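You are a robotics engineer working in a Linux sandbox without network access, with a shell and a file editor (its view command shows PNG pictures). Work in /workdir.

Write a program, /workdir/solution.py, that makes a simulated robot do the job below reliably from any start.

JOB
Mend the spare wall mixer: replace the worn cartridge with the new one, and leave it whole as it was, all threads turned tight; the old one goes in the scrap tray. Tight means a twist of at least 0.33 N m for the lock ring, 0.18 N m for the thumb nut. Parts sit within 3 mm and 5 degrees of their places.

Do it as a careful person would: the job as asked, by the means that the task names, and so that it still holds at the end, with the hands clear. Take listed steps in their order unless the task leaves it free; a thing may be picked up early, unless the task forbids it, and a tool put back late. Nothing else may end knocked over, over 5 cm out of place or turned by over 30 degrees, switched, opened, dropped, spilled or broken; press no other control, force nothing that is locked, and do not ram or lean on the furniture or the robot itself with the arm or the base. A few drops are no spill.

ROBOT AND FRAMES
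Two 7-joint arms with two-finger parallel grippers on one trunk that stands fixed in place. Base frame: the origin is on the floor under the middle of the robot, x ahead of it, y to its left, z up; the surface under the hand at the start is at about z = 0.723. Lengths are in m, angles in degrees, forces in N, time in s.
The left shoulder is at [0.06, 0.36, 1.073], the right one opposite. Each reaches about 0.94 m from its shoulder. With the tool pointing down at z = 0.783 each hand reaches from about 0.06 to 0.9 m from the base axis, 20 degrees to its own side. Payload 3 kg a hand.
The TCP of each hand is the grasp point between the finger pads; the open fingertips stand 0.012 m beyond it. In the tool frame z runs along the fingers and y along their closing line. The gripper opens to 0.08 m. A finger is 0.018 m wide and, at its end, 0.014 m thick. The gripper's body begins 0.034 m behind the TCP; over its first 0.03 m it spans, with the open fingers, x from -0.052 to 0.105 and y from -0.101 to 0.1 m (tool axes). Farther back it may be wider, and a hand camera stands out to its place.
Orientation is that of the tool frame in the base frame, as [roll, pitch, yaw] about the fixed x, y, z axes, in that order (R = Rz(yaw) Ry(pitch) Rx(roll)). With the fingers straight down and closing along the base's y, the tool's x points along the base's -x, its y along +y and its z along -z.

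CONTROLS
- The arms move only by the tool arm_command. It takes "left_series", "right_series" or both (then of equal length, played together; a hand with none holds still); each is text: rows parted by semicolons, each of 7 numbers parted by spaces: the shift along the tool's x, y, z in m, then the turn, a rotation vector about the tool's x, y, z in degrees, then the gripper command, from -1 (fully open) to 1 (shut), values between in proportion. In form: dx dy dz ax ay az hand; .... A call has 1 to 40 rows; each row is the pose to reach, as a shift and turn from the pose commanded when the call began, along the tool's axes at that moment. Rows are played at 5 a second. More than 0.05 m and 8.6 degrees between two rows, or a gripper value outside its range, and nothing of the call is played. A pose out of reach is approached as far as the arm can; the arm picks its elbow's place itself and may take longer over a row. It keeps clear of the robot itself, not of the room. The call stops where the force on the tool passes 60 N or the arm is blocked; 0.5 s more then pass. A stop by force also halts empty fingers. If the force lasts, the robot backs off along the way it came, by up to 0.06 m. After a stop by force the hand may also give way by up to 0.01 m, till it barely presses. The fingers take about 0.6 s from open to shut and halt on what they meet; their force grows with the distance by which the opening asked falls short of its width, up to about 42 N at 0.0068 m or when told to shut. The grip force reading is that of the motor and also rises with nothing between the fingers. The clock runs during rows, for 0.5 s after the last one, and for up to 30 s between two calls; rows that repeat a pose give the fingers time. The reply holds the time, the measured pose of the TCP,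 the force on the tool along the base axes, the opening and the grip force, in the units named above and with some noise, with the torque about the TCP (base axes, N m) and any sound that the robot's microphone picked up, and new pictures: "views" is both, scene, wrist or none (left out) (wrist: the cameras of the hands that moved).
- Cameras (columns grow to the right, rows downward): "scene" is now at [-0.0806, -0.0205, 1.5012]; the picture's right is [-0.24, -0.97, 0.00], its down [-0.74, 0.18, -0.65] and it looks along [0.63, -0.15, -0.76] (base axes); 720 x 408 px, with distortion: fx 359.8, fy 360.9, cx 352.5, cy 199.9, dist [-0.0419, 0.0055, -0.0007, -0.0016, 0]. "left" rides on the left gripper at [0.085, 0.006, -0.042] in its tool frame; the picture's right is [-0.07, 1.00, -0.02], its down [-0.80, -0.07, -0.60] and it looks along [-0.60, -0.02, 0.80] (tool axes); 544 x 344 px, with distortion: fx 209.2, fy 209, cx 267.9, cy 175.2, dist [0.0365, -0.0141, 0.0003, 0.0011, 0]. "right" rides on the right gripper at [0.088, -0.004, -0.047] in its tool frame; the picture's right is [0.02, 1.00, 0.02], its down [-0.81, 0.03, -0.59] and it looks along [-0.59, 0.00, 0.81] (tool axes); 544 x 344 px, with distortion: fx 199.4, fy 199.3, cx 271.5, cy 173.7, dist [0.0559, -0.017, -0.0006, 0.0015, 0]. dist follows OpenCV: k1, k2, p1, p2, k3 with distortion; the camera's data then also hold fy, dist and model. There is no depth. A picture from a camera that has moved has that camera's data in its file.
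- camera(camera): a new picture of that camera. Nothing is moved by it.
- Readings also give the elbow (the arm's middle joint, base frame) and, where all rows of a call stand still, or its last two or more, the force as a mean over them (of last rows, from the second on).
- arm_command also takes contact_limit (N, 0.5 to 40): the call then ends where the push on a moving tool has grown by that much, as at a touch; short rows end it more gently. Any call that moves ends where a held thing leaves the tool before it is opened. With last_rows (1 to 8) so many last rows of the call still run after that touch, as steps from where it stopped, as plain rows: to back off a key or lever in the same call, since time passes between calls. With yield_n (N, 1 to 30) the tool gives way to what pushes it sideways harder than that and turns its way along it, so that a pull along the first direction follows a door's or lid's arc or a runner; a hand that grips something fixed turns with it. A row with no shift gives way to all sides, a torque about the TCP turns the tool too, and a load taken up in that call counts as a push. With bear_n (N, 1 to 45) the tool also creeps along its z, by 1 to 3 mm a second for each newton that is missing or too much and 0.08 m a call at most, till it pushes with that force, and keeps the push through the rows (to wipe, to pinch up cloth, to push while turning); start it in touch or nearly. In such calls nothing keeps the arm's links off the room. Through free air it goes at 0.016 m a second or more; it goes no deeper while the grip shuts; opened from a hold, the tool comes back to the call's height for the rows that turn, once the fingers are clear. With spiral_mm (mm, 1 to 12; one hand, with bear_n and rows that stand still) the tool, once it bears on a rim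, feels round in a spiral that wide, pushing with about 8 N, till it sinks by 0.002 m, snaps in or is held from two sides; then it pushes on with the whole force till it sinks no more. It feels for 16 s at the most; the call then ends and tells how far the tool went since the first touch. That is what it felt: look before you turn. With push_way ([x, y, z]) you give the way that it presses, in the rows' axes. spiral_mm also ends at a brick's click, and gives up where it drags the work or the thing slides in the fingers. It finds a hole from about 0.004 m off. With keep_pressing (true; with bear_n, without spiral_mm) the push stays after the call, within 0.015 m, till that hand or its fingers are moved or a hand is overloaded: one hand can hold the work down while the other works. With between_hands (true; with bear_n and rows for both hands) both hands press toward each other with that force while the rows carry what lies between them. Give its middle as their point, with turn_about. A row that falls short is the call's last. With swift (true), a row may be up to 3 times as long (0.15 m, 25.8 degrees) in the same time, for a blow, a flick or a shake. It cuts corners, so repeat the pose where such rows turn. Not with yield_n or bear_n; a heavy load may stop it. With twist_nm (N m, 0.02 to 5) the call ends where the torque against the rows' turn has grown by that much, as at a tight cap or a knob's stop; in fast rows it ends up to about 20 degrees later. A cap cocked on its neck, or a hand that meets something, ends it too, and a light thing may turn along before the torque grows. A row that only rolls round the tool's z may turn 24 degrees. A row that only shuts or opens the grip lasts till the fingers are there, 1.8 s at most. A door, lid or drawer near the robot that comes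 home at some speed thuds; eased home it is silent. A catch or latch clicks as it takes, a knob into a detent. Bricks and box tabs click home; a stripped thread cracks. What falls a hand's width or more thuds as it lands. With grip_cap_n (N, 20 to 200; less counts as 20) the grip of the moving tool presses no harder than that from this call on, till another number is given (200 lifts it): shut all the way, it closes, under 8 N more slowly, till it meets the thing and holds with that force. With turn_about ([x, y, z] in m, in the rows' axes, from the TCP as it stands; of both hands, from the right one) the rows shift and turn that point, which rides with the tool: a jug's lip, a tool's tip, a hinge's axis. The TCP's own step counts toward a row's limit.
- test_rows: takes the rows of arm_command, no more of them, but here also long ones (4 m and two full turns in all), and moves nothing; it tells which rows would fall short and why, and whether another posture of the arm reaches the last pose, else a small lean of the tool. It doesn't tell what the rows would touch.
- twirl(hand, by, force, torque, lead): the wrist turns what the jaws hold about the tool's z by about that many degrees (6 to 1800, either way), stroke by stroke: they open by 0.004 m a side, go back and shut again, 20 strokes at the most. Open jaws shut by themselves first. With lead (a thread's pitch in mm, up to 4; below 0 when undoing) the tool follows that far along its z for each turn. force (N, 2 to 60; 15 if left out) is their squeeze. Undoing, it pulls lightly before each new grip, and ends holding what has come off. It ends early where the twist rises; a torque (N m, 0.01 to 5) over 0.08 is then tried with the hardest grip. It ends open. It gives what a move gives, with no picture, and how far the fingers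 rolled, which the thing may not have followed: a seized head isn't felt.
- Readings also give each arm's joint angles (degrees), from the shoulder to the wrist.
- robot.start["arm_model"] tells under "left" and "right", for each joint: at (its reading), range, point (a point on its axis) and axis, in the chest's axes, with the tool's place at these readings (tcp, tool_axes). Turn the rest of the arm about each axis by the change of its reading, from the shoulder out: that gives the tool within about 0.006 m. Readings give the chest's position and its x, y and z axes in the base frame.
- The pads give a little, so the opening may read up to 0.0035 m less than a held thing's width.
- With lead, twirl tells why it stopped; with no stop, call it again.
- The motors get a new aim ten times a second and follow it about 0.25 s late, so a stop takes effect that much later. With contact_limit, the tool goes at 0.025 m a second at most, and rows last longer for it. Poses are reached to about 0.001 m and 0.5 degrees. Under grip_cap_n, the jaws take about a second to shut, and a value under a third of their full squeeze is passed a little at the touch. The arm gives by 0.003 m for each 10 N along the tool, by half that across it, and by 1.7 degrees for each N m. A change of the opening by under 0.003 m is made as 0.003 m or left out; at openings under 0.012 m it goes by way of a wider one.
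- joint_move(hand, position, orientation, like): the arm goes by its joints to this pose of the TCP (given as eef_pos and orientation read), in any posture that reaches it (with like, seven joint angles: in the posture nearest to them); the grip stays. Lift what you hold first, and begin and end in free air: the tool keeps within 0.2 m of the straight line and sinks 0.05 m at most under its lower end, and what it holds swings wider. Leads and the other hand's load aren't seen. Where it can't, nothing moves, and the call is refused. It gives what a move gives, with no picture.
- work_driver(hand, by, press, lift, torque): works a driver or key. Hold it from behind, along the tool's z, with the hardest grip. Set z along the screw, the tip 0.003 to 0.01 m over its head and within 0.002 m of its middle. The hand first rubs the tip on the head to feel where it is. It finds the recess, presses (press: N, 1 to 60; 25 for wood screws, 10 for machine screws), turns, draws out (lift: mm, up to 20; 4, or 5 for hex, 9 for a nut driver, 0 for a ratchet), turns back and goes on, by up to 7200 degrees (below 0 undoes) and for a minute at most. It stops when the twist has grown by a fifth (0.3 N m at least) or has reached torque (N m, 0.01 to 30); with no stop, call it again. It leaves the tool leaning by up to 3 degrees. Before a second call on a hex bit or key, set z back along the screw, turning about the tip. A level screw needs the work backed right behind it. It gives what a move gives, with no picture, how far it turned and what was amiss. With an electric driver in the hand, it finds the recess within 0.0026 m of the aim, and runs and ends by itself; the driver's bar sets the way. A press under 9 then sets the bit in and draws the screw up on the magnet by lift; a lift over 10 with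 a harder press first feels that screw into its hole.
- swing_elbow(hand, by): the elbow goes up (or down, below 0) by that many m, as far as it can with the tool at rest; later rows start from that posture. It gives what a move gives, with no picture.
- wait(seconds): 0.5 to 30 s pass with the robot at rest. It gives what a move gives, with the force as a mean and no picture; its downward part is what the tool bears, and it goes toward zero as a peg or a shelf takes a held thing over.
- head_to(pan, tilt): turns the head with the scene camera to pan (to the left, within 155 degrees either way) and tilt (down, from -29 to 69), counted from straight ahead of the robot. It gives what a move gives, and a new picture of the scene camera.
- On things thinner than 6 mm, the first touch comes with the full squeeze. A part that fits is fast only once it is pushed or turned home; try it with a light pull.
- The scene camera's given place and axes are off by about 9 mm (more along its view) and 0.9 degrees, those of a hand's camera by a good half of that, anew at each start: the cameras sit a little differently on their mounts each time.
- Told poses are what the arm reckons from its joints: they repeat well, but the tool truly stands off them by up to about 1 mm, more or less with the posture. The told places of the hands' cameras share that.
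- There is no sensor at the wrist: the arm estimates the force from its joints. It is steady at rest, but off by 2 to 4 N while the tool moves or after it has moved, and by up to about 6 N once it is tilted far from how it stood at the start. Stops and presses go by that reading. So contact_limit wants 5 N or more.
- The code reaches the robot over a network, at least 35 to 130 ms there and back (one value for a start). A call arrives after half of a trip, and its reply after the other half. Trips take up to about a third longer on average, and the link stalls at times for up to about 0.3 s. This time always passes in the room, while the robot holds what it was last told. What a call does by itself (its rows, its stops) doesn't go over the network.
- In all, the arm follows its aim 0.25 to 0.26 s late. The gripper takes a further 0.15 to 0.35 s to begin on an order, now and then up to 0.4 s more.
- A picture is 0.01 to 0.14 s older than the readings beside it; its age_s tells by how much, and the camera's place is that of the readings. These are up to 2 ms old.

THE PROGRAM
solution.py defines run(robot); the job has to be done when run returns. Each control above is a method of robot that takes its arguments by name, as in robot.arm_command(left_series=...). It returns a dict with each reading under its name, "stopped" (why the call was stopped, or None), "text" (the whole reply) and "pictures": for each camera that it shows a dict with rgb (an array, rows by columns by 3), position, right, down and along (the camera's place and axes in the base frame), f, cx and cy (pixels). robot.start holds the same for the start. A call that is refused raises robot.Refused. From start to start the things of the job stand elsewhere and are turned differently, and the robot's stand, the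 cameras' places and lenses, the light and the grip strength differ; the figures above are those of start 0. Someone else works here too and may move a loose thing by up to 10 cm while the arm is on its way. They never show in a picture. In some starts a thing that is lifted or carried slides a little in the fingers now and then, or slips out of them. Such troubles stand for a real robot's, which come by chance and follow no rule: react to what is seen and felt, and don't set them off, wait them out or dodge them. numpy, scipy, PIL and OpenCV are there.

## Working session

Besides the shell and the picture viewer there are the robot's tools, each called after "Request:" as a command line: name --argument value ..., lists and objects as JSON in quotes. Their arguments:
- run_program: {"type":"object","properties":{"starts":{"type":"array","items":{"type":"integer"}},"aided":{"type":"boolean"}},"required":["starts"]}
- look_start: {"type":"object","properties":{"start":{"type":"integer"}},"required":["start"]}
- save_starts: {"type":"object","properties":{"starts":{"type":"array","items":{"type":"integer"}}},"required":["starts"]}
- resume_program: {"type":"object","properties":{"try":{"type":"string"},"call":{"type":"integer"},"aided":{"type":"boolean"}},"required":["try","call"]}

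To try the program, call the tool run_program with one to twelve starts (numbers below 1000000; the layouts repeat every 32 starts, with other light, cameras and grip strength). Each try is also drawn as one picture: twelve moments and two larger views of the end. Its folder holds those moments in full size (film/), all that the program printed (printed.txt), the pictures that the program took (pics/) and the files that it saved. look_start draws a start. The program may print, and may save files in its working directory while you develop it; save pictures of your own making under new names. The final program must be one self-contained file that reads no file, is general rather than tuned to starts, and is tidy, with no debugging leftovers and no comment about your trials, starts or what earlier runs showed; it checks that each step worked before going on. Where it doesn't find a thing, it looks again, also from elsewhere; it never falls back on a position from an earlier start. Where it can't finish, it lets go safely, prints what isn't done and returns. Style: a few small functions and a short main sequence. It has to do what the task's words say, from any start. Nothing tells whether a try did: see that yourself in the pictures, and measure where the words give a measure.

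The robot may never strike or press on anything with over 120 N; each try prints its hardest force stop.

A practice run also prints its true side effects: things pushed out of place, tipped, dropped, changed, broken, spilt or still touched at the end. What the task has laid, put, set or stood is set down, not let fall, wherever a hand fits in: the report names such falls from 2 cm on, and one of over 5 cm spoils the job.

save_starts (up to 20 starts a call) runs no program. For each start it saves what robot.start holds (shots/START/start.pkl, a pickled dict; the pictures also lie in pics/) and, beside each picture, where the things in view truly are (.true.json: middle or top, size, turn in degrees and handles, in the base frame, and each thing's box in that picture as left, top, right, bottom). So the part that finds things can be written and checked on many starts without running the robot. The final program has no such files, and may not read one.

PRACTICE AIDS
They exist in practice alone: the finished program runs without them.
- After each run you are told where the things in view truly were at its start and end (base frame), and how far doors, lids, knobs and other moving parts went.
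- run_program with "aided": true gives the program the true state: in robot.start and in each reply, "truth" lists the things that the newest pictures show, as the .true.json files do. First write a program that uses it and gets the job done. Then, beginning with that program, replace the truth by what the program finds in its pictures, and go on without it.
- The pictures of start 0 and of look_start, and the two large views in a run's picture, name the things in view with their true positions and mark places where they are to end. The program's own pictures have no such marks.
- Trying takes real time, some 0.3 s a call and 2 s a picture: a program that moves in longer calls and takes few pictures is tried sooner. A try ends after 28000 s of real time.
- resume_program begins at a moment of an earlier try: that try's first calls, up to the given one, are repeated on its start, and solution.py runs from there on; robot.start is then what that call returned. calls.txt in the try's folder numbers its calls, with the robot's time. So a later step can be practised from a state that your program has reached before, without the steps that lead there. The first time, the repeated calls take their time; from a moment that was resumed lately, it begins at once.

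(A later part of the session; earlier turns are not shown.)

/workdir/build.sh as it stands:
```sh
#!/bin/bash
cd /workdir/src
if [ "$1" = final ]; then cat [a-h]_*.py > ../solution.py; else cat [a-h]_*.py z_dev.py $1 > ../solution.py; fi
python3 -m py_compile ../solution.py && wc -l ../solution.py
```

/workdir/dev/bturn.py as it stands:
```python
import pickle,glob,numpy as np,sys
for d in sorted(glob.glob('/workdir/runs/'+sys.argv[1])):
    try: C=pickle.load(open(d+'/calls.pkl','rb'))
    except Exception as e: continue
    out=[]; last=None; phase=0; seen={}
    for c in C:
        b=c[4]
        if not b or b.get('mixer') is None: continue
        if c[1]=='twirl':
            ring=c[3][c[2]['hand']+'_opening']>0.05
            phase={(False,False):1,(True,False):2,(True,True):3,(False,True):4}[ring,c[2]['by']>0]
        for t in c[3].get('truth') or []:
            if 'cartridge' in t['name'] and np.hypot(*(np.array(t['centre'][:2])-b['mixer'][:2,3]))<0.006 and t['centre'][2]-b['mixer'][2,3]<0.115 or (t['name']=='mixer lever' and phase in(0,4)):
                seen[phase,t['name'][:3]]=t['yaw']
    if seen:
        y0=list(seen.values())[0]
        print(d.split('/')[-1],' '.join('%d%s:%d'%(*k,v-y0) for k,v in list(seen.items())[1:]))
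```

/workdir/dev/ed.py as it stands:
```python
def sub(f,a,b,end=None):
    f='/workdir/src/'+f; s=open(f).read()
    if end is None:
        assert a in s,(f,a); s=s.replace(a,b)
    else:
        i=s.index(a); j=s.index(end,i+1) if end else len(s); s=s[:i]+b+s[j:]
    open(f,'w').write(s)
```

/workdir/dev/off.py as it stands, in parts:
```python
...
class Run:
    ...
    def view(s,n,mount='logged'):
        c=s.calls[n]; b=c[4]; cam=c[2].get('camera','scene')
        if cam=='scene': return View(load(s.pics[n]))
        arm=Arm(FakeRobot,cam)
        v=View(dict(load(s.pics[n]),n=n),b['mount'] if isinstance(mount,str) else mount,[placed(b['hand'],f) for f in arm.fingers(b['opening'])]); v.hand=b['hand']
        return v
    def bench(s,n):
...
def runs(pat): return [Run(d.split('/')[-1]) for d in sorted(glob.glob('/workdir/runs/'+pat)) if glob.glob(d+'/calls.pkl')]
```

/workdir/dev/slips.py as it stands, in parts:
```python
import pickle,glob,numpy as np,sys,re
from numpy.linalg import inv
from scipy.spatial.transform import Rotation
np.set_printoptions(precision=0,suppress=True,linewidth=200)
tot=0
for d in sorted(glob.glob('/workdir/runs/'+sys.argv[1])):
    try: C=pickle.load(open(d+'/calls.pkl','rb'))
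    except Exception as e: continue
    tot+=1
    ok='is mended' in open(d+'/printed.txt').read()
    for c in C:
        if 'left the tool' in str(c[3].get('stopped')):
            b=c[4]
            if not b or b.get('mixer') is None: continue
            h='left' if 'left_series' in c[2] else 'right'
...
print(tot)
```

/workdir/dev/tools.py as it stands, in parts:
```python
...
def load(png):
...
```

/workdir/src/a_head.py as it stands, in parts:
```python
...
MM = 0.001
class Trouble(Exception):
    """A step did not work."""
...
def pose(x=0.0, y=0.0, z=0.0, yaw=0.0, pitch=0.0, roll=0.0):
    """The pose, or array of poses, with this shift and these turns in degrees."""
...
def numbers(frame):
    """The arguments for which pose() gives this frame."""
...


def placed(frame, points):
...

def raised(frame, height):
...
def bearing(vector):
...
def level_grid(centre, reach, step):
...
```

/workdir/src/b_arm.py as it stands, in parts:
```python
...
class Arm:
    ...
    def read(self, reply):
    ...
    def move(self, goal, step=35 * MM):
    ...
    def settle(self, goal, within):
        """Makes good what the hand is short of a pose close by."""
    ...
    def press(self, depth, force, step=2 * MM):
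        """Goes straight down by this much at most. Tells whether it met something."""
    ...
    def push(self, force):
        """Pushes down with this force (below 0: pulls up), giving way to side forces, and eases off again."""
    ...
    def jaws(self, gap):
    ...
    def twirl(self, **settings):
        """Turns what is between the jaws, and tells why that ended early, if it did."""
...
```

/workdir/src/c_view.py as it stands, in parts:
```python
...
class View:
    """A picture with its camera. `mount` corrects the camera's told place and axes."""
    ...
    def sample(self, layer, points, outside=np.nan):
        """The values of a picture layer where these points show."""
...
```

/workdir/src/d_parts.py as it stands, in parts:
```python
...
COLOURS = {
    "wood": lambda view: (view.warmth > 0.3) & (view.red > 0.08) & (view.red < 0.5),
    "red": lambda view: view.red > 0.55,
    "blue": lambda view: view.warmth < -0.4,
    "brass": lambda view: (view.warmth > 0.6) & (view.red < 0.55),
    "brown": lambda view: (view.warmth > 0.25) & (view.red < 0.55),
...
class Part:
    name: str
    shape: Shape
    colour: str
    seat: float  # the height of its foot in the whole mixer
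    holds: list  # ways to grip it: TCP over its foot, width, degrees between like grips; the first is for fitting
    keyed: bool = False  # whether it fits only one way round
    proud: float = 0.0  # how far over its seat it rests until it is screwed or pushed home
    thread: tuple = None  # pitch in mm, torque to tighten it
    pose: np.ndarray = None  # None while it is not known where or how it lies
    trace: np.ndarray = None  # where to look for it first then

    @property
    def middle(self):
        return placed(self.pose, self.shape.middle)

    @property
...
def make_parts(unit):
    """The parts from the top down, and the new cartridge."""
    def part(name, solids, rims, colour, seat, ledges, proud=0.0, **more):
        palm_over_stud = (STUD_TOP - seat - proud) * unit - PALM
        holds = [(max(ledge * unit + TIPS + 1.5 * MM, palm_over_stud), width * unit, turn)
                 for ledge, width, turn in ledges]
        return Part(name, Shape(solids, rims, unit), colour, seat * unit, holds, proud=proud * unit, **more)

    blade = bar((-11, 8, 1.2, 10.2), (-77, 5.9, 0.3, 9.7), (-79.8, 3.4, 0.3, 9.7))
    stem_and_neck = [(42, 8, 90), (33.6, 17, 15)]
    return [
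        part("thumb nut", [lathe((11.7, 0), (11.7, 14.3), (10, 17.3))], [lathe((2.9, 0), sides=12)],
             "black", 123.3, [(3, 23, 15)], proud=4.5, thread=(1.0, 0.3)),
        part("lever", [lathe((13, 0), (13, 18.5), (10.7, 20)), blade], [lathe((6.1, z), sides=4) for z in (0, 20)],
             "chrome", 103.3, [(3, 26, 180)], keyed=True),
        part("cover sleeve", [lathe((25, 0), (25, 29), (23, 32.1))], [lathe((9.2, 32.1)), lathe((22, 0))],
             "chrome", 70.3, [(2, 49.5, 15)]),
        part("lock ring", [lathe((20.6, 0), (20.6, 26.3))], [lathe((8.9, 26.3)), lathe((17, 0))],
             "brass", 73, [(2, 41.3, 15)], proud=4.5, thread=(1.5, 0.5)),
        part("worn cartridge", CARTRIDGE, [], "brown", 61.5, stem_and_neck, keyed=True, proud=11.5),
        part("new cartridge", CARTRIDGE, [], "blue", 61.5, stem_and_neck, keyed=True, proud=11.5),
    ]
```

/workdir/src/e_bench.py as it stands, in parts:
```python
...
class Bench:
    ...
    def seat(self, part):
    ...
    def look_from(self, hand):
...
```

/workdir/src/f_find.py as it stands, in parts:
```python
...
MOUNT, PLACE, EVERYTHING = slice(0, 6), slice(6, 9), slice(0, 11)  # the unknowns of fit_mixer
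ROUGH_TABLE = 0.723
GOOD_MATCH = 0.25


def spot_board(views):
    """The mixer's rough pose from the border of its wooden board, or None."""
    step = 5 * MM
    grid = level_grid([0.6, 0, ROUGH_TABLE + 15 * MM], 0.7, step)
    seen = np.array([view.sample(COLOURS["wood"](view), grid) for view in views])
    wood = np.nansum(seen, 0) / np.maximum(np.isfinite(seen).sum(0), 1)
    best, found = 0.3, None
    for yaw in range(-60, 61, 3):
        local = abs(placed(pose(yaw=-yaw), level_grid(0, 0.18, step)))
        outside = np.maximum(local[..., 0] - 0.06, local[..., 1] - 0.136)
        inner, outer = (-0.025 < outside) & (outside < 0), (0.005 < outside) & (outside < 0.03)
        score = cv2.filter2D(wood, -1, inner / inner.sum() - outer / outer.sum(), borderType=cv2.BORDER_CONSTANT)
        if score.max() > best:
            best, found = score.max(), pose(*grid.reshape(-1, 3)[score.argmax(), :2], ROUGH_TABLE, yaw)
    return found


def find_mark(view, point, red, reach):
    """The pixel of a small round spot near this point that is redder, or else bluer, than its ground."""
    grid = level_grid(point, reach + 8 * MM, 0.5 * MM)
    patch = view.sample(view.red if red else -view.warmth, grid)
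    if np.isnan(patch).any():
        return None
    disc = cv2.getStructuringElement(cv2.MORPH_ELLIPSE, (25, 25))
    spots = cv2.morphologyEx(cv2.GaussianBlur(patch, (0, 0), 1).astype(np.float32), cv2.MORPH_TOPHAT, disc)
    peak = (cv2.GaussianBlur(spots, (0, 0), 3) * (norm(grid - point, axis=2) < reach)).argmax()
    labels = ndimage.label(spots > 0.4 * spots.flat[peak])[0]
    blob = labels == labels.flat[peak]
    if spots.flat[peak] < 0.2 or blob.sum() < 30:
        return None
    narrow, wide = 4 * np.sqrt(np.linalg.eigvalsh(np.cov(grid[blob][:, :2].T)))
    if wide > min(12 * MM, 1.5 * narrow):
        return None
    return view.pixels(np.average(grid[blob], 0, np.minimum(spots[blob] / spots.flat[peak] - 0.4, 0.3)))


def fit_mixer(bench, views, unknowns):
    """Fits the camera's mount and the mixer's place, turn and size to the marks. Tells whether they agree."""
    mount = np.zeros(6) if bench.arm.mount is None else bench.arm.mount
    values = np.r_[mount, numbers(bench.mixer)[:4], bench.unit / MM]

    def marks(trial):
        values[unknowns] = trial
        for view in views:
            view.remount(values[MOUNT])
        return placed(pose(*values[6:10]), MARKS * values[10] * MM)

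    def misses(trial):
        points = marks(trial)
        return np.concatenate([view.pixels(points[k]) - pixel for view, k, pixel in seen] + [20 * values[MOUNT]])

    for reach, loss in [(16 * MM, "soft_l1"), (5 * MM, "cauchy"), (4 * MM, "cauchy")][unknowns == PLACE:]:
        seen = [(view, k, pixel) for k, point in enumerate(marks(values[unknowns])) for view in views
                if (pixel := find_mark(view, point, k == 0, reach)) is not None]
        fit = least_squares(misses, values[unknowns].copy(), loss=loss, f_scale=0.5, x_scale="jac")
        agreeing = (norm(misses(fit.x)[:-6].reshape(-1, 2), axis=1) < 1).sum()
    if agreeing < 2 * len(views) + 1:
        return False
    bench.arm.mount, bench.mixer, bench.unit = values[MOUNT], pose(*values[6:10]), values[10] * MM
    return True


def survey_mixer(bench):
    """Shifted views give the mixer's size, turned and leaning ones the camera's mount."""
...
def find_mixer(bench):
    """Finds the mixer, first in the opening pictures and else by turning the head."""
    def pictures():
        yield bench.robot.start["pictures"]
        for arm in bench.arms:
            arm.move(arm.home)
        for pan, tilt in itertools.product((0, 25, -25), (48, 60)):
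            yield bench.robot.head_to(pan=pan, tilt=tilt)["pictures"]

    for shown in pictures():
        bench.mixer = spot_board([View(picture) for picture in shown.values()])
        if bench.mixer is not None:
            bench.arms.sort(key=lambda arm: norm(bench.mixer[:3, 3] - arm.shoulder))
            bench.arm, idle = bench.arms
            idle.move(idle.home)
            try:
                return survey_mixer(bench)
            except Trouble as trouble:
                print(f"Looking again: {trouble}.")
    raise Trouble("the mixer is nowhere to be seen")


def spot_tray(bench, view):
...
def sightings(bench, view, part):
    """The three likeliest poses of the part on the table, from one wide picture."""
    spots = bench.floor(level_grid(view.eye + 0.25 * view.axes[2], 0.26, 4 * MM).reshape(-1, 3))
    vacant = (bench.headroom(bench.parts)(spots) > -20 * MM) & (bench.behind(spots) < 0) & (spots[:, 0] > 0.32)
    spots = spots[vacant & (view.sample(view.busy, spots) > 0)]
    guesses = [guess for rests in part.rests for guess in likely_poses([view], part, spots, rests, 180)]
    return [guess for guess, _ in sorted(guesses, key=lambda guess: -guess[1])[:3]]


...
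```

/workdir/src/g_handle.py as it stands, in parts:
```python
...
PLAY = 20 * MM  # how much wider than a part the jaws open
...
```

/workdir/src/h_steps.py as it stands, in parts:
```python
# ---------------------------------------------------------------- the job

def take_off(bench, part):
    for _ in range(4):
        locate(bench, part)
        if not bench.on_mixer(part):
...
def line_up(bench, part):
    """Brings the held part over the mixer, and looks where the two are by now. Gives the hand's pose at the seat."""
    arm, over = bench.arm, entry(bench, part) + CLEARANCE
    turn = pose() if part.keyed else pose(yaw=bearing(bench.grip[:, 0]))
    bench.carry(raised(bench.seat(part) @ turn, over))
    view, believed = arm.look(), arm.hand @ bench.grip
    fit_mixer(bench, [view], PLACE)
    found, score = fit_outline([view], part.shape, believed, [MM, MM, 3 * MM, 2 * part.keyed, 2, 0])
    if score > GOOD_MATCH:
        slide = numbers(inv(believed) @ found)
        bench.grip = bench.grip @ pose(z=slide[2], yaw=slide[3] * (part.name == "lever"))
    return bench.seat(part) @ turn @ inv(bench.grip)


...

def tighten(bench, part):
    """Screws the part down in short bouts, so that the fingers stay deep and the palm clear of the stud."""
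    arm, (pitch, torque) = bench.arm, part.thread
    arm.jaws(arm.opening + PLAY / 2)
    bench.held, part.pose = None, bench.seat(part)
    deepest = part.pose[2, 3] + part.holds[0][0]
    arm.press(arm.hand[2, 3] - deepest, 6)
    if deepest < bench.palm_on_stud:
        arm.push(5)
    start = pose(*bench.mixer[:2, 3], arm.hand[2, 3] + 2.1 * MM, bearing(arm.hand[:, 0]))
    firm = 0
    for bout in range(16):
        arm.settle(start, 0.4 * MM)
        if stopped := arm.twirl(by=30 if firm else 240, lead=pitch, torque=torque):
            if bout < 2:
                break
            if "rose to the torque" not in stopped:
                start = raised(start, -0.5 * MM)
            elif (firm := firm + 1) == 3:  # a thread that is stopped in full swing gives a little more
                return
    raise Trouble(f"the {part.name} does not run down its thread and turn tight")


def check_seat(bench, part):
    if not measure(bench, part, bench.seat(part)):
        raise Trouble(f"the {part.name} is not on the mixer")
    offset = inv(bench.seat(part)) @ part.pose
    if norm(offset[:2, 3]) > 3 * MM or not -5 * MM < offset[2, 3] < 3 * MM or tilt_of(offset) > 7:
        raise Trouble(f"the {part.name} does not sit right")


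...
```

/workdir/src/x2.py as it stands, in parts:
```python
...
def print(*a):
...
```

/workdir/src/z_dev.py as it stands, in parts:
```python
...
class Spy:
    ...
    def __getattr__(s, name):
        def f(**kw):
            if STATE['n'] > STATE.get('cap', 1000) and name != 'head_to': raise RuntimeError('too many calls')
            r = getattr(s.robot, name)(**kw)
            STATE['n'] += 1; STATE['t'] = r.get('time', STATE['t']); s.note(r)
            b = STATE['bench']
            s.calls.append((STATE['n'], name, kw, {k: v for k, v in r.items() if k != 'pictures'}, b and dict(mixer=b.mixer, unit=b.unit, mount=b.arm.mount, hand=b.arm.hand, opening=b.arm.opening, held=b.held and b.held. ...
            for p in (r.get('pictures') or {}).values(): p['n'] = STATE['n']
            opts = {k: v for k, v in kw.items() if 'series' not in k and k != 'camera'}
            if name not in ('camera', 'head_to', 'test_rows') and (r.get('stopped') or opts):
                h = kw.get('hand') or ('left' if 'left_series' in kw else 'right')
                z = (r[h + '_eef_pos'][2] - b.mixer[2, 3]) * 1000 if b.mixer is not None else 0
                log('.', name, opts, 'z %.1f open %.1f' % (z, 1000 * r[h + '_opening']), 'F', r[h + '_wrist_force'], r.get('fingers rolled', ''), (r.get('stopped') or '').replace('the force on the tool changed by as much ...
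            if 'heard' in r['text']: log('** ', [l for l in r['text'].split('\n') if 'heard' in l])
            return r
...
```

```bash
cd /workdir/dev; cat > e.py <<'EOF'
from ed import sub
sub('h_steps.py','def tighten(bench, part):','''def tighten(bench, part):
    """Screws the part down in short bouts, so that the fingers stay deep and the palm clear of the stud."""
    arm, (pitch, tight), (height, width, _) = bench.arm, part.thread, part.holds[0]
    arm.jaws(arm.opening + PLAY / 2)
    bench.held, part.pose = None, bench.seat(part)
    arm.press(arm.hand[2, 3] - part.pose[2, 3] - height, 6)
    if part.pose[2, 3] + height < bench.palm_on_stud:
        arm.push(5)
    start = pose(*bench.mixer[:2, 3], arm.hand[2, 3] + 2.1 * MM, bearing(arm.hand[:, 0]))

    def bout(turn, torque):
        arm.settle(start, 0.4 * MM)
        stopped = arm.twirl(by=turn, lead=pitch, torque=torque)
        if arm.opening < width:  # the fingers slid off over the top
            arm.jaws(width + PLAY)
            start[2, 3] -= 0.5 * MM
        return "rose to the torque" in str(stopped)

    if next((count for count in range(14) if bout(240, 1.25 * tight)), 0) < 2:
        raise Trouble(f"the {part.name} does not run down its thread and turn tight")
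    for _ in range(2):  # a thread that was stopped in full swing gives a little more
        bout(30, 1.6 * tight)


''',end='def check_seat')
sub('d_parts.py','thread=(1.0, 0.3)','thread=(1.0, 0.18)')
sub('d_parts.py','thread=(1.5, 0.5)','thread=(1.5, 0.33)')
sub('d_parts.py','# pitch in mm, torque to tighten it','# pitch in mm, and the torque that counts as tight')
sub('h_steps.py','''    turn = pose() if part.keyed else pose(yaw=bearing(bench.grip[:, 0]))
''','''    turn = pose(yaw=RING_DRAG * (part.name != "lever") if part.keyed else bearing(bench.grip[:, 0]))
''')
sub('h_steps.py','''# ---------------------------------------------------------------- the job
''','''# ---------------------------------------------------------------- the job

RING_DRAG = 2  # degrees by which the lock ring takes the cartridge along within the play of its key

''')
sub('h_steps.py','> 4.3:','> 5:')
sub('f_find.py','def spot_board(views):','''def spot_board(views):
    """The mixer's rough pose from the sides and the ends of its wooden board."""
    step = 5 * MM
    grid = level_grid([TABLE_FRONT + 0.8, 0, ROUGH_TABLE + 15 * MM], 0.7, step)
    seen = np.array([view.sample(COLOURS["wood"](view), grid) for view in views])
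    wood = np.nansum(seen, 0) / np.maximum(np.isfinite(seen).sum(0), 1)
    best, found = 0.1, None
    for yaw in range(-60, 61, 3):
        beyond = abs(placed(pose(yaw=-yaw), level_grid(0, 0.18, step)))[..., :2] - [0.06, 0.136]
        score = norm(grid[..., :2], axis=2) < 1.1
        for axis in (0, 1):
            inner, outer = ((abs(beyond.max(2) - band) < 0.0125) & (beyond.argmax(2) == axis) for band in (-0.012, 0.018))
            contrast = cv2.filter2D(wood, -1, inner / inner.sum() - outer / outer.sum(), borderType=cv2.BORDER_REPLICATE)
            score = score * contrast.clip(0)
        if score.max() > best:
            best, found = score.max(), pose(*grid.reshape(-1, 3)[score.argmax(), :2], ROUGH_TABLE, yaw)
    if found is None:
        raise Trouble("the mixer's board does not show")
    return found


''',end='def find_mark')
sub('f_find.py','ROUGH_TABLE = 0.723\n','ROUGH_TABLE, TABLE_FRONT = 0.723, 0.32  # about how high the table is, and how near it may come\n')
sub('f_find.py','(spots[:, 0] > 0.32)','(spots[:, 0] > TABLE_FRONT)')
sub('f_find.py','''    for reach, loss in [(16 * MM, "soft_l1"), (5 * MM, "cauchy"), (4 * MM, "cauchy")][unknowns == PLACE:]:
        seen = [(view, k, pixel) for k, point in enumerate(marks(values[unknowns])) for view in views
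                if (pixel := find_mark(view, point, k == 0, reach)) is not None]
''','''    for reach in (5, 4) if unknowns == PLACE else (16, 10, 5, 4):
        seen = [(view, k, pixel) for k, point in enumerate(marks(values[unknowns])) for view in views
                if (pixel := find_mark(view, point, k == 0, reach * MM)) is not None]
        loss = "soft_l1" if reach > 5 else "cauchy"
''')
sub('f_find.py','''        for arm in bench.arms:
            arm.move(arm.home)
        for pan''','''        for pan, tilt in itertools.product((0, 25, -25), (48, 60)):
            for arm in bench.arms:
                arm.move(arm.home)
            yield bench.robot.head_to(pan=pan, tilt=tilt)["pictures"]

    for shown in pictures():
        try:
            bench.mixer = spot_board([View(picture) for picture in shown.values()])
            bench.arms.sort(key=lambda arm: norm(bench.mixer[:3, 3] - arm.shoulder))
            bench.arm, idle = bench.arms
            idle.move(idle.home)
            bench.mixer = spot_board([bench.look_from(raised(bench.mixer, 0.3))])
            return survey_mixer(bench)
        except Trouble as trouble:
            print(f"Looking again: {trouble}.")
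''',end='    raise Trouble("the mixer is nowhere')
EOF
python3 e.py; python3 t_sb.py 2>&1 | head -8; cat > t_sb3.py <<'EOF'
exec(open('/workdir/dev/off.py').read())
import warnings; warnings.simplefilter('ignore')
rng=np.random.default_rng(0); rows=[]
for R in runs('027*')+runs('036*'):
    if '97' in R.name: continue
    b=R.calls[60][4]; M=b['mixer']; ns=[n for n in sorted(R.pics) if n>0][:12]
    vs=[R.view(n,None) for n in ns]
    B=R.bench(ns[-1]); B.arm.mount=None; B.unit=MM; B.mixer=spot_board(vs[:1]); e0=numbers(inv(M)@B.mixer)[:4]*[1000,1000,1000,1]
    ok=fit_mixer(B,vs,EVERYTHING); e=numbers(inv(M)@B.mixer)[:4]*[1000,1000,1000,1]
    B.arm.mount=None; B.unit=MM; B.mixer=M@pose(*rng.choice([-1,1],3)*0.010,3); ok2=fit_mixer(B,vs,EVERYTHING); e2=numbers(inv(M)@B.mixer)[:4]*[1000,1000,1000,1]
    print(R.name,e0.round(),ok,abs(e).max().round(1),ok2,abs(e2).max().round(1))
EOF
python3 t_sb3.py
```

```text
235 [-26.  -9.   0.] [0.5  0.54 0.64] [0.22 0.22 0.27]
112
[[-0.02  0.38  0.44 -0.02  0.16  0.18]
 [ 0.3   0.44  0.5   0.12  0.18  0.19]
 [ 0.54  0.55  0.6   0.21  0.21  0.23]
 [ 0.65  0.68  0.71  0.27  0.27  0.28]
 [ 0.83  0.74  0.75  0.3   0.31  0.32]]
027_start10 [ 1. -5.  3.  1.] True 0.0 True 0.0
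027_start12 [ 6.  0. 14.  2.] True 0.0 True 0.0
027_start21 [ 2.  0.  8. -1.] True 0.1 True 0.1
027_start25 [-3. 12. 12. -1.] True 0.1 True 0.1
027_start27 [ 4.  6.  7. -0.] True 0.0 True 0.1
027_start28 [ 4. -3. 11.  0.] True 0.0 True 0.0
027_start29 [ 5. -7. -6.  1.] True 0.0 True 0.0
027_start31 [-1. -5.  5. -0.] True 0.1 True 0.1
027_start4 [ 5. -1. -1. -1.] True 0.0 True 0.0
027_start5 [ 3. -5.  8. -1.] True 0.0 True 0.0
027_start6 [-1.  0. -2.  1.] True 0.0 True 0.0
027_start9 [ 5. 15.  2. -1.] True 0.1 True 0.0
036_start100 [ 1. -4. -1. -1.] True 0.0 True 0.0
036_start101 [-1. -3.  6. -1.] True 0.0 True 0.0
036_start102 [-2.  1. -2.  1.] True 0.0 True 0.0
036_start103 [ 4. -4. -1.  2.] True 0.0 True 0.0
036_start104 [-1.  1. -6. -0.] True 0.0 True 0.0
036_start105 [11. -9.  3. -1.] True 0.0 True 0.0
036_start106 [-2.  5.  3.  1.] True 0.0 True 0.0
036_start107 [ 5.  4. 12.  0.] True 0.0 True 0.0
036_start96 [10. -8. -0. -0.] True 0.0 True 0.0
036_start98 [11. -0. -3.  2.] True 0.0 True 0.0
036_start99 [ 6. -0. -5. -0.] True 0.0 True 0.0
```

```bash
cd /workdir; python3 - <<'EOF'
import pickle,glob,collections
cnt=collections.defaultdict(list)
for d in sorted(glob.glob('/workdir/runs/0*')):
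    try: C=pickle.load(open(d+'/calls.pkl','rb'))
    except: continue
    for c in C:
        if c[1]=='twirl' and c[3].get('stopped'): cnt[c[2]['by']>0,c[3]['stopped'][:110]].append((d.split('/')[-1],c[0],round(c[3][c[2]['hand']+'_opening']*1000)))
for k,v in cnt.items(): print(k,len(v),v[-4:])
EOF
./build.sh; awk 'length>120' src/[a-h]_*.py
```

```text
(False, 'it has come off its thread and is still held') 22 [('018_start3', 57, 22), ('018_start3', 145, 42), ('018_start30', 60, 24), ('018_start8', 58, 26)]
(False, 'the twist at the wrist rose to the torque asked for') 4 [('016_start8', 140, 70), ('018_start30', 153, 67), ('018_start30', 172, 66), ('018_start30', 191, 67)]
(False, 'the grip shut on nothing') 6 [('018_start0', 188, 10), ('018_start8', 152, 11), ('018_start8', 171, 10), ('018_start8', 191, 13)]
(True, 'the twist at the wrist rose to the torque asked for') 206 [('036_start99', 448, 64), ('036_start99', 664, 36), ('036_start99', 666, 36), ('036_start99', 668, 35)]
(True, 'the grip shut on nothing') 2 [('022_start8', 308, 17), ('036_start106', 923, 18)]
(True, 'it turns too hard, or the strokes slip, at about 0.34 N m') 1 [('027_start27', 357, 71)]
1448 ../solution.py
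            faces = [(pose(), 6), (pose(roll=180, pitch=-8), 6), *((pose(roll=roll, pitch=-5), 6) for roll in (90, -90))]
            inner, outer = ((abs(beyond.max(2) - band) < 0.0125) & (beyond.argmax(2) == axis) for band in (-0.012, 0.018))
            contrast = cv2.filter2D(wood, -1, inner / inner.sum() - outer / outer.sum(), borderType=cv2.BORDER_REPLICATE)
```

```bash
cd /workdir; W=230 dev/lg 027_start27 325 380 | grep -v "FIT.*x3" | sed -e "s/'force': 40, //; s/the twist at the wrist //" | cut -c1-220; grep -m1 fit_mixer runs/027_start27/log.txt; W=230 dev/lg 036_start106 400 446 | grep -v "FIT.*x3" | sed -e "s/'force': 40, //; s/the twist at the wrist //" | cut -c1-220;
```

```text
 327 738.4 fit_mixer -> True [710.56, 144.25, 715.35, -5.79] s 1.137 mount [-2.7 -3.6 0.4 -1.7 7.8 -2.1] 
 327 738.4 FIT lock ring x1 0.70 at [-1. 1.1 168.9 0.5 0.5 -0. ] tilt 1 TRUE@327 [-0.6 0.7 168.7] yaw 2 tilt 0 
 331 749.2 . {7} z 121.0 open 46.5 F [1.3, 0.3, -0.5] TOUCH
 333 751.9 . {6} z 117.8 open 56.4 F [1.5, -0.2, -0.5] TOUCH
 336 754.5 push 117.8 3,-1,2 | 117.9 -2,1,8 | 117.9 2,0,-2
 339 774.9 . twirl {'by': 240, 'lead': 1.5, 'torque': 0.5} z 118.5 open 70.5 F [1.8, -2.5, 0.7] 240.0 
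 343 797.8 . twirl {'by': 240, 'lead': 1.5, 'torque': 0.5} z 119.0 open 70.2 F [-0.6, -0.6, 0.2] 240.0 
 347 820.7 . twirl {'by': 240, 'lead': 1.5, 'torque': 0.5} z 118.6 open 71.2 F [1.2, -0.1, 0.4] 240.0 
 351 844.1 . twirl {'by': 240, 'lead': 1.5, 'torque': 0.5} z 118.5 open 71.2 F [1.1, -0.8, 0.0] 240.0 
 355 867.1 . twirl {'by': 240, 'lead': 1.5, 'torque': 0.5} z 118.8 open 71.0 F [1.0, -1.0, 0.4] 240.0 
 357 891.4 . twirl {'by': 240, 'lead': 1.5, 'torque': 0.5} z 123.7 open 70.7 F [0.7, -0.3, -0.1] 31.0 it turns too hard, or the strokes slip, at about 0.34 N m
 357 891.4 !! fit the lock ring does not run down its thread and turn tight
 359 893.2 . {6} z 122.2 open 79.8 F [0.9, 0.3, 0.2] 
 363 899.0 fit lock ring
 370 911.7 measure -> MEASURED lock ring [-0.9 0.3 82. 0. 1. 0.2] tilt 1 TRUE@370 [-0.6 0.7 82.7] yaw -156 tilt 0 
 370 911.7 choose_grip -> left [0. 0. 119.3 -0. 0. 0. ] w 47.0 
 376 919.2 . {10} z 119.4 open 67.1 F [0.7, -0.4, 1.0] 
 380 923.6 grasp -> opening 47.3 
  25   35.9 fit_mixer -> True [710.45, 144.33, 715.83, -5.79] s 1.137 mount [-2.7 -3.6  0.4 -1.7  7.8 -2.1] 
 401 851.6 grasp -> opening 47.5 
 401 851.6 insert lock ring
 405 862.6 fit_mixer -> True [643.11, 295.09, 719.71, 8.44] s 1.126 mount [-4.7 6.6 6.8 -8. 1. -0.4] 
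 405 862.6 FIT lock ring x1 0.60 at [-0.9 0.5 166.3 -0. 0.7 -0. ] tilt 1 TRUE@405 [0.9 -0.2 166.3] yaw -129 tilt 0 
 409 873.6 . {7} z 116.7 open 47.5 F [-0.2, 0.2, -1.9] TOUCH
 411 876.4 . {6} z 116.4 open 57.5 F [0.1, 0.2, -3.2] TOUCH
 414 878.8 push 116.4 -1,0,1 | 116.5 -2,1,7 | 116.5 1,0,-3
 416 888.6 . twirl {'by': 240, 'lead': 1.5, 'torque': 0.5} z 117.2 open 71.3 F [1.6, 0.1, -1.9] 240.0 
 419 905.1 . twirl {'by': 240, 'lead': 1.5, 'torque': 0.5} z 118.2 open 71.5 F [0.1, 0.0, -1.3] 240.0 
 424 923.5 . twirl {'by': 240, 'lead': 1.5, 'torque': 0.5} z 118.2 open 71.4 F [0.5, 1.5, -2.6] 240.0 
 429 941.8 . twirl {'by': 240, 'lead': 1.5, 'torque': 0.5} z 117.1 open 71.4 F [0.3, 1.5, -1.7] 240.0 
 434 964.7 . twirl {'by': 240, 'lead': 1.5, 'torque': 0.5} z 118.2 open 72.2 F [0.3, 1.1, -1.3] 11.0 rose to the torque asked for
 437 972.9 . twirl {'by': 30, 'lead': 1.5, 'torque': 0.5} z 118.7 open 70.6 F [-0.6, 0.6, -0.2] 30.0 
 439 986.6 . twirl {'by': 30, 'lead': 1.5, 'torque': 0.5} z 118.5 open 70.6 F [-0.9, 0.9, -2.7] 1.0 rose to the torque asked for
 441 1002.0 . twirl {'by': 30, 'lead': 1.5, 'torque': 0.5} z 118.2 open 70.1 F [0.8, 1.9, -1.6] 30.0 
 445 1017.2 . twirl {'by': 30, 'lead': 1.5, 'torque': 0.5} z 118.1 open 70.1 F [0.1, 0.8, -2.3] 0.0 rose to the torque asked for
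```

```bash
cd /workdir/dev; cat > e.py <<'EOF'
from ed import sub
sub('h_steps.py','    start = pose(*bench.mixer[:2, 3], arm.hand[2, 3] + 2.1','''    lowest = pose(*bench.mixer[:2, 3], arm.hand[2, 3] + MM, bearing(arm.hand[:, 0]))

    def bout(turn, torque):
        arm.settle(raised(lowest, pitch * MM * turn / 360), 0.4 * MM)
        stopped = arm.twirl(by=turn, lead=pitch, torque=torque)
        reached = "rose to the torque" in str(stopped)
        if stopped and not reached:  # the fingers slid up or off
            arm.jaws(width + PLAY)
            lowest[2, 3] -= 0.5 * MM
        return reached

''',end='    if next((count')
sub('d_parts.py','''            faces = [(pose(), 6), (pose(roll=180, pitch=-8), 6), *((pose(roll=roll, pitch=-5), 6) for roll in (90, -90))]
''','''            faces = [(face, 6) for face in pose(pitch=[0, -8, -5, -5], roll=[0, 180, 90, -90])]
''')
sub('f_find.py','''        for axis in (0, 1):''','''        for axis in (0, 1):
            inner, outer = ((abs(beyond.max(2) - mid) < 0.0125) & (beyond.argmax(2) == axis) for mid in (-0.012, 0.018))
            kernel = inner / inner.sum() - outer / outer.sum()
            score = score * cv2.filter2D(wood, -1, kernel, borderType=cv2.BORDER_REPLICATE).clip(0)
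''',end='        if score.max() > best')
EOF
python3 e.py; cd ..; sed -i "s/STATE.get('cap', 1000)/STATE.get('cap', 1500)/" src/z_dev.py; ./build.sh; awk 'length>120' src/[a-h]_*.py
```

```text
1449 ../solution.py
```

Request:
run_program --starts '[97,106,235,108,109,110,111,112,113,114,123,136]' --aided true

```text
start 97: the program ran to its end; ended at 1485 s after 599 calls; force stops 1, the hardest at 60 N; side effects: none; picture: runs/041_start97/film.png
truly, at the start (base frame, m): new cartridge middle [0.764, -0.144, 0.767], turned -176.0 degrees; cover sleeve middle [0.711, 0.023, 0.823], turned -102.0 degrees; mixer lever middle [0.674, 0.031, 0.852], turned -102.0 degrees; thumb nut middle [0.711, 0.023, 0.876], turned 26.0 degrees; scrap top [0.588, -0.141, 0.73], turned 125.0 degrees; scrap tray middle [0.588, -0.141, 0.74], turned 125.0 degrees
truly, at the end (base frame, m): cover sleeve middle [0.712, 0.023, 0.823], turned -103.0 degrees; mixer lever middle [0.674, 0.03, 0.854], turned -100.0 degrees; thumb nut middle [0.711, 0.023, 0.874], turned -163.0 degrees; worn cartridge middle [0.586, -0.14, 0.771], turned -99.0 degrees; scrap top [0.588, -0.141, 0.73], turned 125.0 degrees
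The mixer is mended, and the worn cartridge is in the scrap tray.
calls 599 time 1484.8 cpu 78

start 106: the program ran to its end; ended at 1365 s after 602 calls; force stops 0; side effects: none; picture: runs/041_start106/film.png
truly, at the start (base frame, m): new cartridge middle [0.546, 0.136, 0.761], turned -23.0 degrees; cover sleeve middle [0.643, 0.295, 0.817], turned -82.0 degrees; mixer lever middle [0.605, 0.289, 0.847], turned -82.0 degrees; thumb nut middle [0.643, 0.295, 0.868], turned -82.0 degrees; scrap top [0.709, -0.051, 0.723], turned -68.0 degrees; scrap tray middle [0.709, -0.051, 0.733], turned -68.0 degrees
truly, at the end (base frame, m): cover sleeve middle [0.643, 0.295, 0.817], turned -81.0 degrees; mixer lever middle [0.606, 0.288, 0.847], turned -81.0 degrees; thumb nut middle [0.643, 0.295, 0.868], turned -21.0 degrees; worn cartridge middle [0.706, -0.053, 0.765], turned -82.0 degrees; scrap top [0.709, -0.051, 0.723], turned -68.0 degrees
Setback: the part slipped out of the fingers.
Setback: the part slipped out of the fingers.
Setback: the part slipped out of the fingers.
The mixer is mended, and the worn cartridge is in the scrap tray.
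calls 602 time 1364.7 cpu 85

start 235: the program ran to its end; ended at 2699 s after 1047 calls; force stops 0; side effects: none; picture: runs/041_start235/film.png
truly, at the start (base frame, m): new cartridge middle [0.682, 0.214, 0.749], turned -8.0 degrees; cover sleeve middle [0.751, 0.349, 0.8], turned -75.0 degrees; mixer lever middle [0.717, 0.34, 0.828], turned -75.0 degrees; thumb nut middle [0.751, 0.349, 0.848], turned 51.0 degrees; scrap top [0.769, 0.096, 0.716], turned 26.0 degrees
truly, at the end (base frame, m): cover sleeve middle [0.752, 0.349, 0.8], turned -76.0 degrees; mixer lever middle [0.718, 0.339, 0.828], turned -73.0 degrees; thumb nut middle [0.751, 0.349, 0.847], turned 101.0 degrees; worn cartridge middle [0.766, 0.094, 0.753], turned -78.0 degrees; scrap top [0.769, 0.096, 0.716], turned 26.0 degrees
Setback: the lever does not sit right.
The mixer is mended, and the worn cartridge is in the scrap tray.
calls 1047 time 2698.8 cpu 121

start 108: the program ran to its end; ended at 1455 s after 597 calls; force stops 0; side effects: none; picture: runs/041_start108/film.png
truly, at the start (base frame, m): new cartridge middle [0.491, 0.239, 0.75], turned 11.0 degrees; cover sleeve middle [0.669, 0.349, 0.805], turned -76.0 degrees; mixer lever middle [0.633, 0.34, 0.834], turned -76.0 degrees; thumb nut middle [0.669, 0.349, 0.854], turned -76.0 degrees; scrap top [0.736, 0.099, 0.714], turned -74.0 degrees; scrap tray middle [0.736, 0.099, 0.724], turned -74.0 degrees
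truly, at the end (base frame, m): cover sleeve middle [0.67, 0.349, 0.804], turned -77.0 degrees; mixer lever middle [0.634, 0.339, 0.834], turned -75.0 degrees; thumb nut middle [0.669, 0.349, 0.854], turned 28.0 degrees; worn cartridge middle [0.732, 0.097, 0.754], turned -74.0 degrees; scrap top [0.736, 0.099, 0.714], turned -74.0 degrees
The mixer is mended, and the worn cartridge is in the scrap tray.
calls 597 time 1455.4 cpu 86

start 109: the program ran to its end; ended at 1425 s after 570 calls; force stops 0; side effects: none; picture: runs/041_start109/film.png
truly, at the start (base frame, m): new cartridge middle [0.614, 0.33, 0.755], turned 130.0 degrees; cover sleeve middle [0.735, 0.24, 0.811], turned -89.0 degrees; mixer lever middle [0.696, 0.239, 0.841], turned -88.0 degrees; thumb nut middle [0.735, 0.24, 0.863], turned 177.0 degrees; scrap top [0.745, -0.067, 0.718], turned -102.0 degrees; scrap tray middle [0.745, -0.067, 0.727], turned -102.0 degrees
truly, at the end (base frame, m): cover sleeve middle [0.735, 0.239, 0.811], turned -72.0 degrees; mixer lever middle [0.697, 0.238, 0.842], turned -88.0 degrees; thumb nut middle [0.735, 0.24, 0.863], turned 22.0 degrees; worn cartridge middle [0.74, -0.067, 0.759], turned -87.0 degrees; scrap top [0.745, -0.067, 0.718], turned -102.0 degrees
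The mixer is mended, and the worn cartridge is in the scrap tray.
calls 570 time 1425.4 cpu 75

start 110: the program ran to its end; ended at 1487 s after 660 calls; force stops 0; side effects: none; picture: runs/041_start110/film.png
truly, at the start (base frame, m): new cartridge middle [0.71, -0.13, 0.76], turned -47.0 degrees; cover sleeve middle [0.721, 0.106, 0.815], turned -87.0 degrees; mixer lever middle [0.684, 0.103, 0.845], turned -87.0 degrees; thumb nut middle [0.721, 0.106, 0.865], turned -87.0 degrees; scrap top [0.737, -0.222, 0.724], turned -86.0 degrees; scrap tray middle [0.737, -0.222, 0.733], turned -86.0 degrees
truly, at the end (base frame, m): cover sleeve middle [0.721, 0.105, 0.815], turned -86.0 degrees; mixer lever middle [0.685, 0.102, 0.845], turned -86.0 degrees; thumb nut middle [0.721, 0.106, 0.865], turned -11.0 degrees; worn cartridge middle [0.735, -0.227, 0.764], turned -87.0 degrees; scrap top [0.737, -0.222, 0.724], turned -86.0 degrees
The mixer is mended, and the worn cartridge is in the scrap tray.
calls 660 time 1486.5 cpu 77

start 111: the program ran to its end; ended at 1340 s after 550 calls; force stops 0; side effects: none; picture: runs/041_start111/film.png
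truly, at the start (base frame, m): new cartridge middle [0.733, 0.009, 0.764], turned -67.0 degrees; cover sleeve middle [0.622, 0.172, 0.818], turned -80.0 degrees; mixer lever middle [0.586, 0.165, 0.845], turned -80.0 degrees; thumb nut middle [0.622, 0.172, 0.869], turned 133.0 degrees; scrap top [0.621, -0.121, 0.729], turned -139.0 degrees; scrap tray middle [0.621, -0.121, 0.739], turned -139.0 degrees
truly, at the end (base frame, m): cover sleeve middle [0.623, 0.172, 0.818], turned -80.0 degrees; mixer lever middle [0.586, 0.165, 0.847], turned -80.0 degrees; thumb nut middle [0.622, 0.172, 0.867], turned -174.0 degrees; worn cartridge middle [0.619, -0.121, 0.768], turned -79.0 degrees; scrap top [0.621, -0.121, 0.729], turned -139.0 degrees
The mixer is mended, and the worn cartridge is in the scrap tray.
calls 550 time 1340.1 cpu 69

start 112: the program ran to its end; ended at 1262 s after 542 calls; force stops 0; side effects: none; picture: runs/041_start112/film.png
truly, at the start (base frame, m): new cartridge middle [0.644, -0.005, 0.752], turned -106.0 degrees; cover sleeve middle [0.687, 0.232, 0.802], turned -77.0 degrees; mixer lever middle [0.653, 0.224, 0.828], turned -77.0 degrees; thumb nut middle [0.687, 0.232, 0.849], turned -94.0 degrees; scrap top [0.752, 0.02, 0.719], turned -9.0 degrees; scrap tray middle [0.752, 0.02, 0.728], turned -9.0 degrees
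truly, at the end (base frame, m): cover sleeve middle [0.686, 0.232, 0.802], turned -77.0 degrees; mixer lever middle [0.654, 0.224, 0.829], turned -77.0 degrees; thumb nut middle [0.687, 0.232, 0.848], turned 96.0 degrees; worn cartridge middle [0.749, 0.021, 0.756], turned -69.0 degrees; scrap top [0.752, 0.02, 0.719], turned -9.0 degrees
The mixer is mended, and the worn cartridge is in the scrap tray.
calls 542 time 1262.1 cpu 72

start 113: the program ran to its end; ended at 1464 s after 589 calls; force stops 0; side effects: none; picture: runs/041_start113/film.png
truly, at the start (base frame, m): new cartridge middle [0.534, -0.05, 0.769], turned -109.0 degrees; cover sleeve middle [0.694, 0.077, 0.821], turned -100.0 degrees; mixer lever middle [0.658, 0.084, 0.85], turned -100.0 degrees; thumb nut middle [0.694, 0.077, 0.87], turned -12.0 degrees; scrap top [0.676, -0.234, 0.734], turned 124.0 degrees; scrap tray middle [0.676, -0.234, 0.744], turned 124.0 degrees
truly, at the end (base frame, m): cover sleeve middle [0.694, 0.077, 0.821], turned -101.0 degrees; mixer lever middle [0.659, 0.082, 0.85], turned -99.0 degrees; thumb nut middle [0.694, 0.077, 0.87], turned -57.0 degrees; worn cartridge middle [0.672, -0.233, 0.773], turned -116.0 degrees; scrap top [0.676, -0.234, 0.734], turned 124.0 degrees
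The mixer is mended, and the worn cartridge is in the scrap tray.
calls 589 time 1464.3 cpu 71

start 114: the program ran to its end; ended at 1382 s after 571 calls; force stops 0; side effects: none; picture: runs/041_start114/film.png
truly, at the start (base frame, m): new cartridge middle [0.661, 0.05, 0.756], turned -56.0 degrees; cover sleeve middle [0.631, 0.216, 0.812], turned -85.0 degrees; mixer lever middle [0.592, 0.213, 0.843], turned -85.0 degrees; thumb nut middle [0.631, 0.216, 0.864], turned -12.0 degrees; scrap top [0.539, -0.016, 0.719], turned -90.0 degrees; scrap tray middle [0.539, -0.016, 0.729], turned -90.0 degrees
truly, at the end (base frame, m): cover sleeve middle [0.631, 0.217, 0.812], turned -85.0 degrees; mixer lever middle [0.593, 0.212, 0.843], turned -84.0 degrees; thumb nut middle [0.631, 0.216, 0.864], turned 1.0 degrees; worn cartridge middle [0.535, -0.016, 0.76], turned -90.0 degrees; scrap top [0.539, -0.016, 0.719], turned -90.0 degrees
Setback: the part slipped out of the fingers.
The mixer is mended, and the worn cartridge is in the scrap tray.
calls 571 time 1382.3 cpu 83

start 123: the program ran to its end; ended at 1519 s after 602 calls; force stops 0; side effects: none; picture: runs/041_start123/film.png
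truly, at the start (base frame, m): new cartridge middle [0.588, 0.01, 0.757], turned -158.0 degrees; cover sleeve middle [0.71, 0.145, 0.813], turned -96.0 degrees; mixer lever middle [0.672, 0.149, 0.843], turned -96.0 degrees; thumb nut middle [0.71, 0.145, 0.866], turned 107.0 degrees; scrap top [0.743, -0.103, 0.72], turned 169.0 degrees; scrap tray middle [0.743, -0.103, 0.729], turned 169.0 degrees
truly, at the end (base frame, m): cover sleeve middle [0.71, 0.144, 0.813], turned -97.0 degrees; mixer lever middle [0.673, 0.147, 0.844], turned -95.0 degrees; thumb nut middle [0.71, 0.145, 0.865], turned 81.0 degrees; worn cartridge middle [0.738, -0.102, 0.761], turned -101.0 degrees; scrap top [0.744, -0.104, 0.72], turned 169.0 degrees
The mixer is mended, and the worn cartridge is in the scrap tray.
calls 602 time 1519.3 cpu 72

start 136: the program ran to its end; ended at 1442 s after 578 calls; force stops 0; side effects: none; picture: runs/041_start136/film.png
truly, at the start (base frame, m): new cartridge middle [0.697, -0.316, 0.77], turned -172.0 degrees; cover sleeve middle [0.73, -0.136, 0.826], turned -105.0 degrees; mixer lever middle [0.693, -0.126, 0.857], turned -105.0 degrees; thumb nut middle [0.73, -0.136, 0.878], turned -105.0 degrees; scrap top [0.725, -0.424, 0.733], turned -100.0 degrees
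truly, at the end (base frame, m): new cartridge middle [0.728, -0.136, 0.839], turned -105.0 degrees; cover sleeve middle [0.73, -0.137, 0.826], turned -105.0 degrees; mixer lever middle [0.693, -0.126, 0.857], turned -106.0 degrees; thumb nut middle [0.73, -0.136, 0.878], turned -179.0 degrees; worn cartridge middle [0.721, -0.424, 0.774], turned -101.0 degrees; scrap top [0.725, -0.424, 0.733], turned -100.0 degrees
The mixer is mended, and the worn cartridge is in the scrap tray.
calls 578 time 1441.9 cpu 72
```

```bash
cd /workdir; W=260 dev/lg 041_start97 | grep -B3 -A2 "passed its limit" | cut -c1-260; dev/lg 041_start235 | grep -B3 "does not sit" | head -5;  dev/lg 041_start235 | grep "MEASURED lever"; python3 dev/bturn.py '041*'; cat > dev/tw.py <<'EOF'
import pickle,glob,sys
for d in sorted(glob.glob('/workdir/runs/'+sys.argv[1])):
    C=pickle.load(open(d+'/calls.pkl','rb')); s=''
    for c in C:
        if c[1]=='twirl' and c[2]['by']>0:
            st=c[3].get('stopped'); s+=' %s%d%s'%('R' if c[2]['lead']==1.5 else 'n',c[3]['fingers rolled'],'' if not st else '!' if 'rose to' in st else '?') if st or c[2]['by']<100 else '.'
    print(d.split('/')[-1],'%.2f'%(C[-1][4]['unit']*1000),s)
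EOF
python3 dev/tw.py '041*'; python3 dev/slips.py '041*'
```

```text
 397 873.5 insert lock ring
 401 885.4 fit_mixer -> True [711.45, 23.04, 726.0, -11.79] s 1.124 mount [-1.9 -0.4 5.2 5.5 1.3 4.5] 
 401 885.4 FIT lock ring x1 0.58 at [-0.9 0.8 166.6 0. 0.3 -0. ] tilt 0 TRUE@401 [0.3 1.1 167. ] yaw 1 tilt 0 
 405 896.4 . {7} z 116.4 open 46.1 F [3.6, -0.8, 1.1] the force on the tool passed its limit at 60 N (the readings are from after the stop); 
 407 898.8 . {6} z 116.4 open 56.1 F [1.7, -1.4, 0.5] TOUCH
 410 901.6 push 116.4 0,-0,4 | 116.4 3,-2,7 | 116.4 2,-0,2
 112 298.0 measure -> MEASURED lever [0.6 0.6 106.7 0.2 -2.6 -1.2] tilt 3 TRUE@112 [-35.3 1.2 103.5] yaw 0 tilt 3 (6s)
 137 346.7 measure -> MEASURED lever [-200.4 81.4 0.6 0. 0. 0. ] tilt 0 TRUE@137 [-235.3 82. 1.5] yaw -1 tilt 0 (5s)
 438 1062.4 measure -> MEASURED lever [-200.7 79.9 1.6 -0.1 0. 0. ] tilt 0 TRUE@438 [-235.1 81.6 1. ] yaw -1 tilt 0 (5s)
 467 1111.6 measure -> MEASURED lever [0.8 -0. 107.9 3.2 -3.4 -2.9] tilt 4 TRUE@467 [-35.1 -1.4 103.2] yaw 3 tilt 3 (6s)
 556 1397.9 measure -> MEASURED lever [1.1 -0.3 123.5 1.5 -4.2 -6. ] tilt 7 TRUE@556 [-33.4 -0.9 107.4] yaw 2 tilt 0 (7s)
 631 1651.4 measure -> MEASURED lever [1.4 -0.6 107.9 3.2 -2.9 -2.2] tilt 4 TRUE@631 [-34.6 -1.6 103.4] yaw 3 tilt 3 (6s)
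 656 1700.0 measure -> MEASURED lever [-200.1 79.2 0.7 0.5 0. 0. ] tilt 0 TRUE@656 [-235.5 79.5 1.4] yaw 0 tilt 0 (5s)
 929 2353.3 measure -> MEASURED lever [-200.4 79.5 -0.3 0.2 0. 0. ] tilt 0 TRUE@929 [-235.7 79.5 0.7] yaw 0 tilt 0 (5s)
 956 2401.3 measure -> MEASURED lever [0.9 -0.6 106.7 2.7 -3.3 -3.4] tilt 5 TRUE@956 [-34.6 -0.7 102.5] yaw 2 tilt 3 (6s)
1045 2687.9 measure -> MEASURED lever [0.1 -0.1 105.3 1.8 0.9 -0.6] tilt 1 TRUE@1045 [-34.6 -0.9 106.7] yaw 2 tilt 0 (6s)
041_start106 1wor:0 2wor:0 2new:2 3new:1 4new:1 4mix:1
041_start108 1wor:0 2wor:0 2new:2 3new:1 4new:1 4mix:1
041_start109 1wor:0 2wor:0 2new:3 3new:2 4new:2 4mix:1
041_start110 1wor:0 2wor:0 2new:2 3new:2 4new:2 4mix:1
041_start111 1wor:0 2wor:-2 2new:2 3new:0 4new:0 4mix:0
041_start112 1wor:0 2wor:0 2new:2 3new:2 4new:2 4mix:0
041_start113 1wor:0 2wor:0 2new:2 3new:2 4new:2 4mix:1
041_start114 1wor:0 2wor:0 2new:2 3new:2 4new:2 4mix:1
041_start123 1wor:0 2wor:0 2new:2 3new:2 4new:2 4mix:1
041_start136 0wor:0 1wor:0 2wor:0 2new:2 3new:0 4new:0 4mix:-1
041_start235 1wor:0 2wor:0 2new:2 3new:2 4new:2 4mix:2 1new:3
041_start97 0wor:0 1wor:0 2wor:0 2new:3 3new:3 4new:3 4mix:2
041_start106 1.13 .... R11! R30 R1!..... n166! n1! n0!
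041_start108 1.09 ..... R114! R0! R0!....... n11! n19! n30
041_start109 1.12 .... R185! R1! R10!...... n136! n1! n17!
041_start110 1.10 .... R11! R0! R0!..... n140! n1! n1!
041_start111 1.08 .... R114! R30 R1!....... n70! n11! n1!
041_start112 1.01 ... R191! R1! R6!..... n41! n1! n1!
041_start113 1.06 .... R184! R1! R10!...... n22! n1! n0!
041_start114 1.13 .... R173! R6! R1!..... n191! n6! n1!
041_start123 1.14 ..... R22! R1! R1!...... n12! n2! n0!
041_start136 1.13 ..... R31! R1! R1!...... n62! n17! n17!
041_start235 1.03 .... R159! R12! R1!...... n136! n0! n1!.... R160! R1! R0!...... n136! n1! n1!
041_start97 1.12 ... R160! R1! R1!...... n184! n10! n1!
041_start106 183 lock ring [ -0.   0. 148.] open 37 OK
041_start106 410 cover sleeve [-175.  -20.   54.] open 46 OK
041_start106 432 cover sleeve [-102.   17.   65.] open 40 OK
041_start114 143 cover sleeve [-199.  -39.   54.] open 45 OK
12
```

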